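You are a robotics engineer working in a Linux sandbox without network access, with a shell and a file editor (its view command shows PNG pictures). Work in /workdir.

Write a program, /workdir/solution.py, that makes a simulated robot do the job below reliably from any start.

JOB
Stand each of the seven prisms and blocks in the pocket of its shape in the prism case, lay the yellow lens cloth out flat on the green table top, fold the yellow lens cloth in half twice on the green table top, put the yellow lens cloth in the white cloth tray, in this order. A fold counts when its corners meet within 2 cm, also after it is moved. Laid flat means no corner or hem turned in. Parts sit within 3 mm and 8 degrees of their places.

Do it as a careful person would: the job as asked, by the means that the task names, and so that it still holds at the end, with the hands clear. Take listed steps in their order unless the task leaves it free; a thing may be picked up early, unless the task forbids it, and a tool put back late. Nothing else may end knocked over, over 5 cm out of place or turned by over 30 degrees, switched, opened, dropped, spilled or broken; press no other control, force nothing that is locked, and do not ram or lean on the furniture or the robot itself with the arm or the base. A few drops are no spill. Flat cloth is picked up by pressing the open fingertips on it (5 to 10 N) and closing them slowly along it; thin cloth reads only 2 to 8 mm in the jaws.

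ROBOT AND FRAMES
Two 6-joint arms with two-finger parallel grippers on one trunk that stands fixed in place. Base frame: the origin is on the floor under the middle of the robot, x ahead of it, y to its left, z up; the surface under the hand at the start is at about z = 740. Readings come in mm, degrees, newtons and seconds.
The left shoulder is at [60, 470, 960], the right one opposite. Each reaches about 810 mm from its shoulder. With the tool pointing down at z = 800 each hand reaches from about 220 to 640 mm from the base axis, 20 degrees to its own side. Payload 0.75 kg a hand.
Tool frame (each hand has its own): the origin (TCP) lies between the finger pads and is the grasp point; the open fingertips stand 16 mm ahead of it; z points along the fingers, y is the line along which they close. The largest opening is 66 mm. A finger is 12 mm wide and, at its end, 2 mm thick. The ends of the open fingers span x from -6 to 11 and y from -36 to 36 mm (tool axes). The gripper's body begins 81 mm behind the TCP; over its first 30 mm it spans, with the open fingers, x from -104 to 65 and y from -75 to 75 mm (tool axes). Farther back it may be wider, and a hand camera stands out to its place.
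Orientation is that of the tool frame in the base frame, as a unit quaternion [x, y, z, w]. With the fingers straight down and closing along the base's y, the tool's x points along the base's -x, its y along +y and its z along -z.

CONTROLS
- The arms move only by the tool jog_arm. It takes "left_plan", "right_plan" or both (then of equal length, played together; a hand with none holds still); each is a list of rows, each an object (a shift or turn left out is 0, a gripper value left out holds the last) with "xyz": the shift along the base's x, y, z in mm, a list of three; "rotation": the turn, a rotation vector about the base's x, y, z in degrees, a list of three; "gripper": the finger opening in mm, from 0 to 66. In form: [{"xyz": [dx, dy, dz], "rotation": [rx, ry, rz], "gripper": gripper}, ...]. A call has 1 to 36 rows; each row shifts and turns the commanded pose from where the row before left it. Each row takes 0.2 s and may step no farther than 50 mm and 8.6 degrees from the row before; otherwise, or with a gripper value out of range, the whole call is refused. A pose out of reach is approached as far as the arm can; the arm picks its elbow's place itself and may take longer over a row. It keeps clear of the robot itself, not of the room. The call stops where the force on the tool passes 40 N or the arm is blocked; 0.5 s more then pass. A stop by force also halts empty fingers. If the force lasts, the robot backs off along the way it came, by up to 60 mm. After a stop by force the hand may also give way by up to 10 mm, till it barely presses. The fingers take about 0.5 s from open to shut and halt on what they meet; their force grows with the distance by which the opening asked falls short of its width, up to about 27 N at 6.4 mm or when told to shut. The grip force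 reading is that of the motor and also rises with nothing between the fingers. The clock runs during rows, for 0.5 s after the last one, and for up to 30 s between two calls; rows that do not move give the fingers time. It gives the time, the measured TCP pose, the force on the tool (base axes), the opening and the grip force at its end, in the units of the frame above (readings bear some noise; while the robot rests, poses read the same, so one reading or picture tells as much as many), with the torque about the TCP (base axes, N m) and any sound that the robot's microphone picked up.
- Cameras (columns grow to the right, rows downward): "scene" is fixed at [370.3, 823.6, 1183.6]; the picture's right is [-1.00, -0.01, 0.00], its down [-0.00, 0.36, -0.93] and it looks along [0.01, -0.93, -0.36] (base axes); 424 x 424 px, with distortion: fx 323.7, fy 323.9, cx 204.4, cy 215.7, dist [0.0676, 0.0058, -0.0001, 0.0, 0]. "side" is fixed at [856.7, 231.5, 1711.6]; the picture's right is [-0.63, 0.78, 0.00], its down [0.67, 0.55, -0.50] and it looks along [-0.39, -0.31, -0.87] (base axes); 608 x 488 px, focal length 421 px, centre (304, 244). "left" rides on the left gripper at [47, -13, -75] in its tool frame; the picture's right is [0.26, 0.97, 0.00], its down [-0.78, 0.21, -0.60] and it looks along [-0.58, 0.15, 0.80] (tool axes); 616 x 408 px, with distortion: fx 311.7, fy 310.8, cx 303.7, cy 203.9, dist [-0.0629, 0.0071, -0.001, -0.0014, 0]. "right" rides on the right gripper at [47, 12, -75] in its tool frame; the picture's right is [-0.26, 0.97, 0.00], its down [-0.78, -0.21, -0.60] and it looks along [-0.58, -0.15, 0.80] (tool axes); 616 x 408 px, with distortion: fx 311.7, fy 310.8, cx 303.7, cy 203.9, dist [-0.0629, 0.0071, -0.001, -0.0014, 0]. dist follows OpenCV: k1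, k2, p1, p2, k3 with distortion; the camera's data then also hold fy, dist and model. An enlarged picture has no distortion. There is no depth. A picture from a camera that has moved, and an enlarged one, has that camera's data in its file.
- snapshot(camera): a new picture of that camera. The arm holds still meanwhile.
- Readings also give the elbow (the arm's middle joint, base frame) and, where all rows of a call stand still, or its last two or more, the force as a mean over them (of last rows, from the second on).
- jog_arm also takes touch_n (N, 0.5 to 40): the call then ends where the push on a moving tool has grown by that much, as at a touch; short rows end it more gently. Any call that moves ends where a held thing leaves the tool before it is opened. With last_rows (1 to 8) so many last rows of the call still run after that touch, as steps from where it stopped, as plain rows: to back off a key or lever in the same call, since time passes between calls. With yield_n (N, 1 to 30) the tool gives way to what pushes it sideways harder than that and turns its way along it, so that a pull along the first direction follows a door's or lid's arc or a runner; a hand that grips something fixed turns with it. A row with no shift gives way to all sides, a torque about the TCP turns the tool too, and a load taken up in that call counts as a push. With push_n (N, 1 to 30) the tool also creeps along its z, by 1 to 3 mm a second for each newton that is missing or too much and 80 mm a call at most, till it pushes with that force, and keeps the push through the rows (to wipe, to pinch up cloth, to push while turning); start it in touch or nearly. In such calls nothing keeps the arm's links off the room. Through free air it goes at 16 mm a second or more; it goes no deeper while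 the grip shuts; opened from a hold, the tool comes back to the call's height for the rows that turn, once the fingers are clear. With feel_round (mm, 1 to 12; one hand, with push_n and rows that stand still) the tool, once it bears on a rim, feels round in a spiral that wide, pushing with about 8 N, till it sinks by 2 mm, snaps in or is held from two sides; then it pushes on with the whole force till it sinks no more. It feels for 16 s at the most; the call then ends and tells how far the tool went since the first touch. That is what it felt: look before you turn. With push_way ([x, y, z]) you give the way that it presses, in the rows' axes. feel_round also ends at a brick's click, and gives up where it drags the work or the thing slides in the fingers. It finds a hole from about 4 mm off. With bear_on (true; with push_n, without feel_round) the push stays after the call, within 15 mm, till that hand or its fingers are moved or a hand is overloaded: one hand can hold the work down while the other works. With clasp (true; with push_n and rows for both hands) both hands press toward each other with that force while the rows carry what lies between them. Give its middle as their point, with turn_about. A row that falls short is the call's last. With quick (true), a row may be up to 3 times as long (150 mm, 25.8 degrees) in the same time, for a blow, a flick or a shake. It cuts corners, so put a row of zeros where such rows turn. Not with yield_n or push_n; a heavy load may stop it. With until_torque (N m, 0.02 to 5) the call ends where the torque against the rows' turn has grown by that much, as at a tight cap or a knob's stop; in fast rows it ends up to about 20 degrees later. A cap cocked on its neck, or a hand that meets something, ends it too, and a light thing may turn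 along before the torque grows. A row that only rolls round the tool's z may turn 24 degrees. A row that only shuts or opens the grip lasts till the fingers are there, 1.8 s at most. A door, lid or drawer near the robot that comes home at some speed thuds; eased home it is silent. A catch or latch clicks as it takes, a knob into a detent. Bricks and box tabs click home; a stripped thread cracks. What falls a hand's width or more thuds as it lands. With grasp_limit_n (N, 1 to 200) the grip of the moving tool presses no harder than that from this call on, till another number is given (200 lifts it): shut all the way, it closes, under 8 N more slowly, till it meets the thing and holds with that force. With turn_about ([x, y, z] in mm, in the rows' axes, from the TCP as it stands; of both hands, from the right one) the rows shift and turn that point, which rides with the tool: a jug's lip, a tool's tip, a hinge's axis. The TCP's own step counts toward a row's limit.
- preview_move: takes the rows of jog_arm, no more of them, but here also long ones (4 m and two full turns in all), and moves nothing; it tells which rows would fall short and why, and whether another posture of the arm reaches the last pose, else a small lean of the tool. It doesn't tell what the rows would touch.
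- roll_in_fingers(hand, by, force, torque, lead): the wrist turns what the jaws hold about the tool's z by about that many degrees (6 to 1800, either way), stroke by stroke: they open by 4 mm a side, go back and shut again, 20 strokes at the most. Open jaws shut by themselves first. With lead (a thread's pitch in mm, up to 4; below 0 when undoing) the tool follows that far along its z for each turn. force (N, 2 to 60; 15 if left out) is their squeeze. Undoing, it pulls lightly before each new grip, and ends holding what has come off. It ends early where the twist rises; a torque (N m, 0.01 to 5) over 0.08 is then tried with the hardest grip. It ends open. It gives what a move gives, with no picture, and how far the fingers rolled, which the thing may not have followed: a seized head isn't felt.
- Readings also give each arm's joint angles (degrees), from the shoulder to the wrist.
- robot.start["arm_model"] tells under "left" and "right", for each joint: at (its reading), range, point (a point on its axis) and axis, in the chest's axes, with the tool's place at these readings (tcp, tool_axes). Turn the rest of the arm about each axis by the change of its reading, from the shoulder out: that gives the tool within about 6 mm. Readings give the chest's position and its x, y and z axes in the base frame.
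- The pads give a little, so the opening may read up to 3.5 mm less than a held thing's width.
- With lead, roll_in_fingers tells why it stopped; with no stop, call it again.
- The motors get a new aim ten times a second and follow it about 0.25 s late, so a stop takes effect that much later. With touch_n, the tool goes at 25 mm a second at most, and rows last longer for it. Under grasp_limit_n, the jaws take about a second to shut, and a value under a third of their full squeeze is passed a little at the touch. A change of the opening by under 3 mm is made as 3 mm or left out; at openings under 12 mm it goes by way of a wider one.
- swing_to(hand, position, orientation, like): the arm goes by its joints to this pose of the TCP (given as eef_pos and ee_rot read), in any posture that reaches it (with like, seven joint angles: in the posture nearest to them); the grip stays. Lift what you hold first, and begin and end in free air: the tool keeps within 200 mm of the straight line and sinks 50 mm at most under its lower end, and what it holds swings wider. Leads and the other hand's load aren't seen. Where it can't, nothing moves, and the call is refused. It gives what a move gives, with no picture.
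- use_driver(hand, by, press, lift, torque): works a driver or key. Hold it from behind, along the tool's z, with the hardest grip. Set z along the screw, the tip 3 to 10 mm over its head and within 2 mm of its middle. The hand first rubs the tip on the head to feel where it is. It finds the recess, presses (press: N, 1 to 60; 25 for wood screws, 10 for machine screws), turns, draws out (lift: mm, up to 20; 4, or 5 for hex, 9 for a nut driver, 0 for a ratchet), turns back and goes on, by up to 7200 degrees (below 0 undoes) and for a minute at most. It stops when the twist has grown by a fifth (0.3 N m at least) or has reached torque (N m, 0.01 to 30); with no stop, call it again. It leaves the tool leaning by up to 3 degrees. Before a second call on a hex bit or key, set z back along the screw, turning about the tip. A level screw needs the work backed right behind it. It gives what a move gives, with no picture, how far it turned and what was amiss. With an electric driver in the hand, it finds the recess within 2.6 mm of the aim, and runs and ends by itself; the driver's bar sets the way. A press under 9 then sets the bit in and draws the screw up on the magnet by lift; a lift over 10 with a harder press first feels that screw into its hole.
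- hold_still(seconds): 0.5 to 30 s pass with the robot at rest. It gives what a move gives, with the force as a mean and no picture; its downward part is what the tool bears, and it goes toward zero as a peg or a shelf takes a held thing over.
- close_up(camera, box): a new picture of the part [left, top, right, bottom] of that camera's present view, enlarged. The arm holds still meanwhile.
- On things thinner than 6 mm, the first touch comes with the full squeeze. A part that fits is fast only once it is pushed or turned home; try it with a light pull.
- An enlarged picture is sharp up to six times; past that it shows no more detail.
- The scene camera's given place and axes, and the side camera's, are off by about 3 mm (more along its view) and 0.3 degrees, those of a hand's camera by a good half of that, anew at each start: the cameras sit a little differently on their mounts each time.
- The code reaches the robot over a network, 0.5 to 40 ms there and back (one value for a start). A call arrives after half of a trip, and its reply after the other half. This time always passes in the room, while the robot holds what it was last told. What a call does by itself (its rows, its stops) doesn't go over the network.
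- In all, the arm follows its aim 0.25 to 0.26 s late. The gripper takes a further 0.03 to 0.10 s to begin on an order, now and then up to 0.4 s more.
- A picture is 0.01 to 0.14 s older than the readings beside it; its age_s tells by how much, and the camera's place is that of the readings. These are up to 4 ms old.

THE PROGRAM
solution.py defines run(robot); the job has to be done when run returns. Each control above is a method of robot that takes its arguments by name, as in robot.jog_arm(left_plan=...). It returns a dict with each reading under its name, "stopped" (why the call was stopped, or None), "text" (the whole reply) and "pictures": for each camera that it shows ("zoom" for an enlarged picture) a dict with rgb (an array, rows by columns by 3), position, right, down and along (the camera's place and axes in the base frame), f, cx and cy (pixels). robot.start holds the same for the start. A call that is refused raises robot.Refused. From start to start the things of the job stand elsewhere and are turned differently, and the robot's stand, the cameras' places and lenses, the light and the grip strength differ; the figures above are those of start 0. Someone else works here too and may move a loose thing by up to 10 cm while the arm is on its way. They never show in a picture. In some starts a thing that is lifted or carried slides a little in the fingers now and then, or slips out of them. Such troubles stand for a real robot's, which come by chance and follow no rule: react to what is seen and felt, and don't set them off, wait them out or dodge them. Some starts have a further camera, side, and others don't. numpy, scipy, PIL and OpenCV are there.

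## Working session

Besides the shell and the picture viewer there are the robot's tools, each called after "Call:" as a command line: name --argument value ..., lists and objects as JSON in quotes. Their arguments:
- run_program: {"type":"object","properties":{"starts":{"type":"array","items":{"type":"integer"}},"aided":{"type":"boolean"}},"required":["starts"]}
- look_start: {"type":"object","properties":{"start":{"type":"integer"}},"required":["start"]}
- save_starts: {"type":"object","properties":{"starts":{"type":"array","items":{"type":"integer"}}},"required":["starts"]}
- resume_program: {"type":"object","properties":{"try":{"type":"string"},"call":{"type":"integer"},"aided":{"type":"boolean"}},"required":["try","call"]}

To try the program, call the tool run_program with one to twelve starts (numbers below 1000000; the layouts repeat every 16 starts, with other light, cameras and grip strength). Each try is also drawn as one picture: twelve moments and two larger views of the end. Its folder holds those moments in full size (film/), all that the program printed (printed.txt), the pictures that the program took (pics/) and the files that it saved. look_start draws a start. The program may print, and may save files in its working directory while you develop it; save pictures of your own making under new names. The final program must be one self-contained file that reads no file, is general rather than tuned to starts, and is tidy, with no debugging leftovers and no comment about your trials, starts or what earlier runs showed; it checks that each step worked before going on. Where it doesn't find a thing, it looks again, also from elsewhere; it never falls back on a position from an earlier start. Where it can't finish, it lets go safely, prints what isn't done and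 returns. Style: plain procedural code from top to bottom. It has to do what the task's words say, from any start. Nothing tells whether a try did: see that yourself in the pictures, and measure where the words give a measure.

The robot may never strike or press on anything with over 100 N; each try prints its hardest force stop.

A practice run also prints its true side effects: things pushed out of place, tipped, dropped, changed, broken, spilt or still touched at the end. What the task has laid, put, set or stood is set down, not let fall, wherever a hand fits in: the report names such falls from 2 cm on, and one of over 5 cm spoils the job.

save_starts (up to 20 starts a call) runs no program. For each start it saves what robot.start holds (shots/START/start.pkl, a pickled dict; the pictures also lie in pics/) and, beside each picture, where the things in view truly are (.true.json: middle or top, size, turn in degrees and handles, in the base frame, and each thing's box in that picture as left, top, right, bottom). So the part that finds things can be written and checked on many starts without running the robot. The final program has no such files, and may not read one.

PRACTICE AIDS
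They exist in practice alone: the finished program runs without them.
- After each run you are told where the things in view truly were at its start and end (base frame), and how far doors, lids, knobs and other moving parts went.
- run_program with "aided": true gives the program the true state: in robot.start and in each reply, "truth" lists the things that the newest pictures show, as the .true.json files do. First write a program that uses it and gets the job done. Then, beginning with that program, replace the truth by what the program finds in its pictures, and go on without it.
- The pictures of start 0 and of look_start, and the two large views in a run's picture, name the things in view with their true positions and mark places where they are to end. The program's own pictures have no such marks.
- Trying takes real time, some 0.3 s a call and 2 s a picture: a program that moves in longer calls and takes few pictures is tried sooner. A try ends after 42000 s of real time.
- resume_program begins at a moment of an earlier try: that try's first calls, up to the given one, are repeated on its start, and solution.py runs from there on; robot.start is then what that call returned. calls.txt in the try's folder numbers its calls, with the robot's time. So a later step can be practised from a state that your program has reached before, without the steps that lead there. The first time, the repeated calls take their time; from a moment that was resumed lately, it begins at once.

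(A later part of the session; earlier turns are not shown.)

View /workdir/v/a.png

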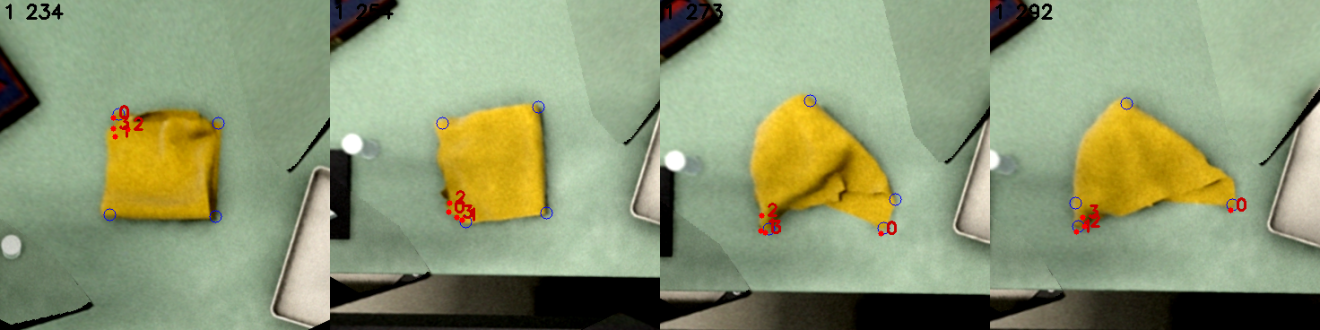

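```bash
cd /workdir && ls src dev && wc -l src/*.py && cat src/10_arm.py src/20_move.py
```

```text
dev:
_blob.py
_p.py
_t.py
blob.py
cal.pkl
casefit.py
cc.py
cl.py
cv.py
e1.py
e10.py
e11.py
e12.py
e13.py
e2.py
e20.py
e21.py
e22.py
e23.py
e26.py
e27.py
e28.py
e29.py
e3.py
e30.py
e31.py
e32.py
e33.py
e34.py
e35.py
e4.py
e5.py
e6.py
e7.py
e8.py
e9.py
fine.py
fine2.py
fine3.py
fric.py
fric2.py
fric3.py
fric4.py
hooks.py
kin.py
last.py
lib0.py
lib1.py
map.py
mk.sh
off.py
pin.py
rect.py
sheet.py
st.py
sum.sh
t1.py
t10.py
t11.py
t12.py
t13.py
t14.py
t15.py
t16.py
t2.py
t3.py
t4.py
t5.py
t6.py
t7.py
t8.py
t9.py
top.py
tr_prism.py
trace.py

src:
10_arm.py
20_move.py
30_see.py
40_case.py
45_calibrate.py
50_prisms.py
60_handle.py
70_cloth.py
80_fold.py
85_spread.py
90_start.py
   204 src/10_arm.py
   192 src/20_move.py
   133 src/30_see.py
   171 src/40_case.py
    76 src/45_calibrate.py
   209 src/50_prisms.py
   449 src/60_handle.py
   173 src/70_cloth.py
   350 src/80_fold.py
   142 src/85_spread.py
    14 src/90_start.py
  2113 total
"""Stand seven prisms in their case, then spread a lens cloth, fold it twice and put it in its tray.

All lengths are in mm and all angles in degrees. A pose is a pair (position, rotation matrix).
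"""
import itertools

import cv2
import numpy as np
from scipy import ndimage
from scipy.optimize import least_squares, linear_sum_assignment
from scipy.spatial import cKDTree
from scipy.spatial.transform import Rotation

HANDS = ("left", "right")
TABLE_Z = 740.0
UP = np.array([0.0, 0.0, 1.0])

# What the program knows at the moment: the robot, its last readings, and a record for each arm.
world = {}


# ---------------------------------------------------------------- geometry

def unit(v):
    v = np.asarray(v, float)
    return v / (np.linalg.norm(v, axis=-1, keepdims=True) + 1e-12)


def turn(axis, angle):
    """Rotation matrix about the base axis 0, 1 or 2."""
    c, s = np.cos(np.radians(angle)), np.sin(np.radians(angle))
    i, j = (axis + 1) % 3, (axis + 2) % 3
    R = np.eye(3)
    R[i, i] = R[j, j] = c
    R[j, i], R[i, j] = s, -s
    return R


def to_matrix(rotvec):
    return cv2.Rodrigues(np.radians(np.asarray(rotvec, float)))[0]


def to_rotvec(R):
    return Rotation.from_matrix(R).as_rotvec(degrees=True)


def heading(v):
    return float(np.degrees(np.arctan2(v[1], v[0])))


def bearing(angle):
    return np.array([np.cos(np.radians(angle)), np.sin(np.radians(angle)), 0.0])


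def wrap(angle, period=360.0):
    return (angle + period / 2) % period - period / 2


def lifted(xy, z):
    return np.array([xy[0], xy[1], z], float)


def pointing(yaw, lean=0.0):
    """Fingers down, leaning by `lean` toward the heading `yaw`, and closing across that heading."""
    return turn(2, yaw) @ turn(1, 180.0 - lean)


def compose(a, b):
    return a[0] + a[1] @ b[0], a[1] @ b[1]


def inverse(a):
    return -a[1].T @ a[0], a[1].T


def apply(pose, points):
    return np.asarray(points, float) @ pose[1].T + pose[0]


def blend(a, b, t):
    return a[0] + t * (b[0] - a[0]), to_matrix(t * to_rotvec(b[1] @ a[1].T)) @ a[1]


def gap(a, b):
    """Distance and angle between two poses."""
    return float(np.linalg.norm(a[0] - b[0])), float(np.linalg.norm(to_rotvec(a[1] @ b[1].T)))


# ---------------------------------------------------------------- the arms' kinematics

UPPER_ARM, ELBOW_SET, FOREARM, HAND_LENGTH = 305.9, 11.22, 299.9, 199.8
JOINTS = [0, 1, 3, 4, 5, 6]
JOINT_LOW = np.array([-175.0, -104.0, 25.0, -175.0, -105.0, -175.0])
JOINT_HIGH = np.array([175.0, 70.0, 178.0, 175.0, 126.0, 175.0])
SENSE = {"left": np.array([-1, 1, 1, -1, 1, -1.0]), "right": np.ones(6)}
TOOL_AXES = turn(1, 90.0)


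def chain(hand, q):
    """Tool pose, elbow and wrist of the ideal arm at the joint angles q."""
    q = q * SENSE[hand]
    waist = turn(2, q[0])
    elbow = world[hand]["shoulder"] + waist @ turn(1, q[1] + ELBOW_SET)[:, 2] * UPPER_ARM
    forearm = waist @ turn(1, q[1] + q[2] - 90.0)
    wrist = elbow + forearm[:, 0] * FOREARM
    R = forearm @ turn(0, q[3]) @ turn(1, q[4]) @ turn(0, q[5]) @ TOOL_AXES
    return (wrist + R[:, 2] * HAND_LENGTH, R), elbow, wrist


def ideal_joints(hand, pose, near):
    """Joint angles of the ideal arm for a pose, with the wrist's posture nearest to `near`; None beyond reach."""
    d = pose[0] - pose[1][:, 2] * HAND_LENGTH - world[hand]["shoulder"]
    span, rise = np.linalg.norm(d), np.degrees(np.arctan2(d[2], np.hypot(d[0], d[1])))
    if not 60.0 < span < UPPER_ARM + FOREARM - 0.5:
        return None
    at_shoulder = np.degrees(np.arccos((UPPER_ARM ** 2 + span ** 2 - FOREARM ** 2) / (2 * UPPER_ARM * span)))
    at_wrist = np.degrees(np.arccos((FOREARM ** 2 + span ** 2 - UPPER_ARM ** 2) / (2 * FOREARM * span)))
    waist, shoulder, pitch = heading(d), 90.0 - rise - at_shoulder - ELBOW_SET, at_wrist - rise
    W = (turn(2, waist) @ turn(1, pitch)).T @ pose[1] @ TOOL_AXES.T
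    bend = np.degrees(np.arccos(np.clip(W[0, 0], -1, 1)))
    roll, spin = heading([-W[2, 0], W[1, 0]]), heading([W[0, 2], W[0, 1]])
    options = [np.array([waist, shoulder, pitch + 90.0 - shoulder, *w]) * SENSE[hand]
               for w in ((roll, bend, spin), (wrap(roll + 180.0), -bend, wrap(spin + 180.0)))]
    return min(options, key=lambda q: np.abs(q - near)[3:5].sum())


def gravity_load(hand, q):
    """Rough torque of the arm's weight on each joint, in N m."""
    (_, R), elbow, wrist = chain(hand, q)
    shoulder, waist = world[hand]["shoulder"], q[0] * SENSE[hand][0]
    out, along = bearing(waist), unit(wrist - elbow)
    hand_centre = wrist + 90.0 * R[:, 2] - 15.0 * R[:, 0]
    moment = np.cross(hand_centre - wrist, -UP) * 0.009
    pitch_axis = to_matrix(along * q[3] * SENSE[hand][3]) @ bearing(waist + 90.0)
    at_elbow = ((hand_centre - elbow) * 0.009 + (wrist - elbow) * 0.0035) @ out
    at_shoulder = at_elbow + (elbow - shoulder) @ out * 0.020
    return np.array([0.0, at_shoulder, at_elbow, moment @ along, moment @ pitch_axis, moment @ R[:, 2]]) * SENSE[hand]


# The calibration of an arm: joint zeros, joint flex, shift and tilt of its foot, shift and tilt of its camera.
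ZEROS, FLEX, FOOT_SHIFT, FOOT_TILT, LENS_SHIFT, LENS_TILT = (
    slice(0, 6), slice(6, 12), slice(12, 15), slice(15, 18), slice(18, 21), slice(21, 24))
CALIBRATION_SPREAD = np.array([1.0, 0.8, 0.8, 3.0, 2.0, 3.0] + [0.01, 0.06, 0.1, 0.5, 0.5, 0.01]
                              + [1.0] * 3 + [0.3] * 3 + [2.0] * 3 + [0.2] * 3)


def foot_pose(hand, calibration):
    R, shoulder = to_matrix(calibration[FOOT_TILT]), world[hand]["shoulder"]
    return shoulder - R @ shoulder + calibration[FOOT_SHIFT], R


def tool_at(hand, q, calibration=None, load=None):
    """Where the tool truly is when the joints read q."""
    c = world[hand]["calibration"] if calibration is None else calibration
    load = gravity_load(hand, q) if load is None else load
    return compose(foot_pose(hand, c), chain(hand, q + c[ZEROS] + c[FLEX] * load)[0])


def camera_mount(hand, calibration=None):
    c = world[hand]["calibration"] if calibration is None else calibration
    position, R = world[hand]["mount"]
    return position + c[LENS_SHIFT], to_matrix(c[LENS_TILT]) @ R


def joints_for(hand, pose, near=None, margin=2.0):
    """Joint readings that truly bring the tool to a pose; None if it is out of reach."""
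    c = world[hand]["calibration"]
    near = world[hand]["q"] if near is None else near
    q = ideal_joints(hand, compose(inverse(foot_pose(hand, c)), pose), near + c[ZEROS])
    if q is None:
        return None
    q = q - c[ZEROS] - c[FLEX] * gravity_load(hand, q - c[ZEROS])
    room = np.array([1.0, 1.0, 4.0, 3.0, 2.0, 3.0]) * margin
    return q if np.all((q > JOINT_LOW + room) & (q < JOINT_HIGH - room)) else None


def posture_for(hand, pose, margin=2.0):
    """Joints for a pose with the wrist bent the usual way and clear of its straight position; else None."""
    q = joints_for(hand, pose, np.array([0.0, 0.0, 0.0, 0.0, 90.0, 0.0]), margin)
    return q if q is not None and q[4] > 14.0 and abs(q[3]) < 110.0 else None


def tool(hand):
    return tool_at(hand, world[hand]["q"])


def opening(hand):
    return world["readings"][hand + "_opening"]


def read_joints(hand, readings):
    """Joint angles, sharpened with the finer readings of the elbow and the tool."""
    q = np.array(readings[hand + "_joint angles"], float)[JOINTS]
    R = Rotation.from_quat(readings[hand + "_ee_rot"]).as_matrix()

    def misfit(x):
        (position, axes), elbow, _ = chain(hand, x)
        twist = axes @ R.T
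        return np.r_[(x - q) / 0.04, (position - readings[hand + "_eef_pos"]) / 0.15,
                     (elbow - readings[hand + "_elbow"]) / 0.2, (twist - twist.T)[[2, 0, 1], [1, 2, 0]] / 0.0016]

    r = misfit(q)
    slope = np.array([(misfit(q + 0.01 * e) - r) / 0.01 for e in np.eye(6)]).T
    return q - np.linalg.lstsq(slope, r, rcond=None)[0]


# ---------------------------------------------------------------- moving the arms

# A joint rests short of its command: its weight sags it, and friction holds it anywhere in a band.
# An arm's "slack" tells where in that band each joint is, from -1 to 1.
SAG = np.array([0.0, 0.17, 0.125, 0.5, 0.6, 0.0])
BAND = np.array([0.15, 0.50, 0.48, 0.12, 0.20, 0.15])
BAND_PER_LOAD = np.array([0.0, 0.09, 0.0, 0.0, 0.0, 0.0])


def friction_band(hand, q):
    return BAND + BAND_PER_LOAD * np.abs(gravity_load(hand, q))


def command_for(hand, q, slack):
    return q - SAG * gravity_load(hand, q) + slack * friction_band(hand, q)


def take_readings(reply, commands=None):
    """Note a reply; `commands` holds the last joint command of each hand that was moved."""
    world["readings"] = reply
    for hand in HANDS:
        arm = world[hand]
        q = read_joints(hand, reply)
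        if commands and hand in commands:
            command = q if reply["stopped"] else commands[hand]
            slack = (command - command_for(hand, q, 0.0)) / friction_band(hand, q)
            arm["slack"] = np.clip(slack, -1.0, 1.0)
        arm["q"] = q
    return reply


def rows_along(hand, path):
    """The rows that lead the joints through `path`, and the last joint command."""
    arm = world[hand]
    q, slack = arm["q"], arm["slack"]
    command = command_for(hand, q, slack)
    pose, rows = chain(hand, command)[0], []
    for target in path:
        moving = np.abs(target - q) > 0.03
        slack, q = np.where(moving, np.sign(target - q), slack), np.where(moving, target, q)
        command = command_for(hand, target, slack)
        ahead = chain(hand, command)[0]
        rows.append({"xyz": ahead[0] - pose[0], "rotation": to_rotvec(ahead[1] @ pose[1].T)})
        pose = ahead
    return rows, command


def within_row_limits(rows):
    """Carry what exceeds a row's limits over to the next row."""
    shift, twist, result = np.zeros(3), np.eye(3), []
    for row in rows:
        shift, twist = shift + row["xyz"], to_matrix(row["rotation"]) @ twist
        step = shift * min(1.0, 49.0 / (np.linalg.norm(shift) + 1e-9))
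        rotvec = to_rotvec(twist)
        rotvec *= min(1.0, 8.5 / (np.linalg.norm(rotvec) + 1e-9))
        shift, twist = shift - step, twist @ to_matrix(-rotvec)
        result.append(dict(row, xyz=step.tolist(), rotation=rotvec.tolist()))
    return result


def follow(paths, grips=None, **options):
    """Lead one or both hands through joint paths of equal length; `grips` gives openings row by row."""
    count = len(next(iter(paths.values())))
    for first in range(0, count, 36):
        plans, commands = {}, {}
        for hand, path in paths.items():
            rows, commands[hand] = rows_along(hand, path[first:first + 36])
            for row, grip in zip(rows, (grips or {}).get(hand, [])[first:first + 36]):
                row["gripper"] = float(np.clip(grip, 0.0, 66.0))
            plans[hand + "_plan"] = within_row_limits(rows)
        reply = take_readings(world["robot"].jog_arm(**plans, **options), commands)
        if reply["stopped"]:
            return False
    return True


def pace(tracks, speed):
    """Rows for dense joint tracks of equal length: at most `speed` mm a row, easing in and out."""
    effort = 0.0
    for hand, track in tracks.items():
        poses = [chain(hand, q)[0] for q in track]
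        steps = np.array([gap(a, b) for a, b in zip(poses, poses[1:])])
        swing = np.abs(np.diff(track, axis=0)).max(axis=1)
        effort = np.maximum(effort, np.max([steps[:, 0] / speed, steps[:, 1] / 7.0, swing / 12.0], axis=0))
    marks = np.r_[0.0, np.cumsum(effort + 1e-9)]
    count = int(np.ceil(marks[-1])) + (2 if marks[-1] > 1.0 else 1 if marks[-1] > 0.3 else 0)
    weights = np.minimum(np.minimum(np.arange(1, count + 1) / 2.0, np.arange(count, 0, -1) / 2.5), 1.0)
    at = np.cumsum(weights) / weights.sum() * marks[-1]
    return {hand: np.array([np.interp(at, marks, joint) for joint in np.array(track).T]).T
            for hand, track in tracks.items()}


def straight_track(hand, poses, q=None, steps=8):
    """Joints along straight lines through `poses`, from q on; None where the arm cannot follow them."""
    track = [world[hand]["q"] if q is None else q]
    for goal in poses:
        origin = tool_at(hand, track[-1])
        for t in np.arange(1, steps + 1) / steps:
            ahead = joints_for(hand, blend(origin, goal, t), track[-1], margin=0.5)
            if ahead is None or np.abs(ahead - track[-1]).max() > 60.0:
                return None
            track.append(ahead)
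    return np.array(track)


def move(goals, speed=30.0, grips=None, **options):
    """Move hands in straight lines through their lists of poses. Tells whether they got through."""
    tracks = {hand: straight_track(hand, poses) for hand, poses in goals.items()}
    if any(track is None for track in tracks.values()):
        return False
    return follow(pace(tracks, speed), {hand: [grip] for hand, grip in (grips or {}).items()}, **options)


def settle(goals, tolerance=1.0, tries=3):
    """Bring hands to their poses, correcting until they are within `tolerance`."""
    for _ in range(tries):
        off = {hand: [pose] for hand, pose in goals.items()
               if np.max(np.array(gap(tool(hand), pose)) / [1.0, 0.6]) > tolerance}
        if not off or not move(off, speed=15.0):
            break
    return all(gap(tool(hand), pose)[0] < 3.0 * tolerance for hand, pose in goals.items())


def set_grips(grips, rows=1, **options):
    """Open or shut fingers, evenly over some rows, with the arms at rest."""
    plans = {hand + "_plan": [{"gripper": float(np.clip(g, 0.0, 66.0))}
                              for g in np.linspace(opening(hand), grip, rows + 1)[1:]]
             for hand, grip in grips.items()}
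    return take_readings(world["robot"].jog_arm(**plans, **options))


# A finger's sections in the tool frame: z, least and greatest x, and its inner and outer y from the pad.
FINGER = np.array([[-75.0, -25, 23, 5, 28], [-51, -36, 27, 4, 28], [-34, -29, 13, 3, 24], [16, -7, 5.5, 0, 2.5]])
# The rest of the hand as boxes (middle and half size): rail, camera, housing and wrist.
BODY = np.array([[[0, 0, -95], [33, 77, 16]], [[42, 0, -89], [23, 25, 11]],
                 [[-75, 0, -118], [40, 27, 22]], [[0, 0, -175], [42, 45, 65]]], float)


def box_corners(centre, half):
    return np.asarray(centre, float) + np.array(list(itertools.product((-1, 1), repeat=3))) * half


def finger_corners(section, gape, side):
    z, x_low, x_high, y_in, y_out = section
    return np.array([[x, side * (gape / 2 + y), z] for x in (x_low, x_high) for y in (y_in, y_out)])


BODY_CORNERS = np.concatenate([box_corners(*box) for box in BODY])


def lowest_point(pose, gape=66.0, load=()):
    """Height of the lowest point of the hand and of the points `load` (tool frame) that it carries."""
    fingers = [finger_corners(section, gape, side) for section in FINGER for side in (-1, 1)]
    return apply(pose, np.concatenate([BODY_CORNERS, *fingers, np.reshape(load, (-1, 3))]))[:, 2].min()


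def clearance(pose, gape, points):
    """Distance from the hand, with the space between its fingers, to the nearest of some points."""
    local = apply(inverse(pose), np.reshape(points, (-1, 3)))
    x, y, z = local.T
    x_low, x_high, _, y_out = (np.interp(z, FINGER[:, 0], column) for column in FINGER[:, 1:].T)
    beyond = [np.c_[np.maximum(x_low - x, x - x_high), np.abs(y) - gape / 2 - y_out, np.abs(z + 30.0) - 46.0]]
    beyond += [np.abs(local - middle) - half for middle, half in BODY]
    return min(np.linalg.norm(part.clip(0), axis=1).min(initial=np.inf) for part in beyond)


def swing_track(hand, goal, floor, load):
    """Joints from here to the joints `goal`, arched to keep the hand above `floor`; a load is kept at that height."""
    track = np.linspace(world[hand]["q"], goal, 25)
    ends = [lowest_point(tool_at(hand, q), load=load) for q in track[[0, -1]]]
    for k, way in enumerate(track[1:-1], 1):
        least = min(floor, ends[0] + 25.0 * k, ends[1] + 25.0 * (24 - k))
        most = max(floor, ends[0] - 10.0 * k, ends[1] - 10.0 * (24 - k)) if len(load) else np.inf
        for _ in range(6):
            pose = tool_at(hand, way)
            height = lowest_point(pose, load=load)
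            lack = np.clip(height, least, most) - height
            if abs(lack) < 1.0:
                break
            way[1] -= np.degrees(lack / max(np.linalg.norm((pose[0] - world[hand]["shoulder"])[:2]), 250.0))
    return track


def swing(hand, goal, floor=TABLE_Z + 70.0, speed=45.0, grip=None, load=()):
    """Take a hand through free air to the joints `goal`. Tells whether it arrived."""
    for _ in range(2):
        follow(pace({hand: swing_track(hand, goal, floor, load)}, speed), None if grip is None else {hand: [grip]})
        if gap(tool(hand), tool_at(hand, goal))[0] < 15.0 and np.abs(world[hand]["q"] - goal).max() < 25.0:
            return True
    return False
```

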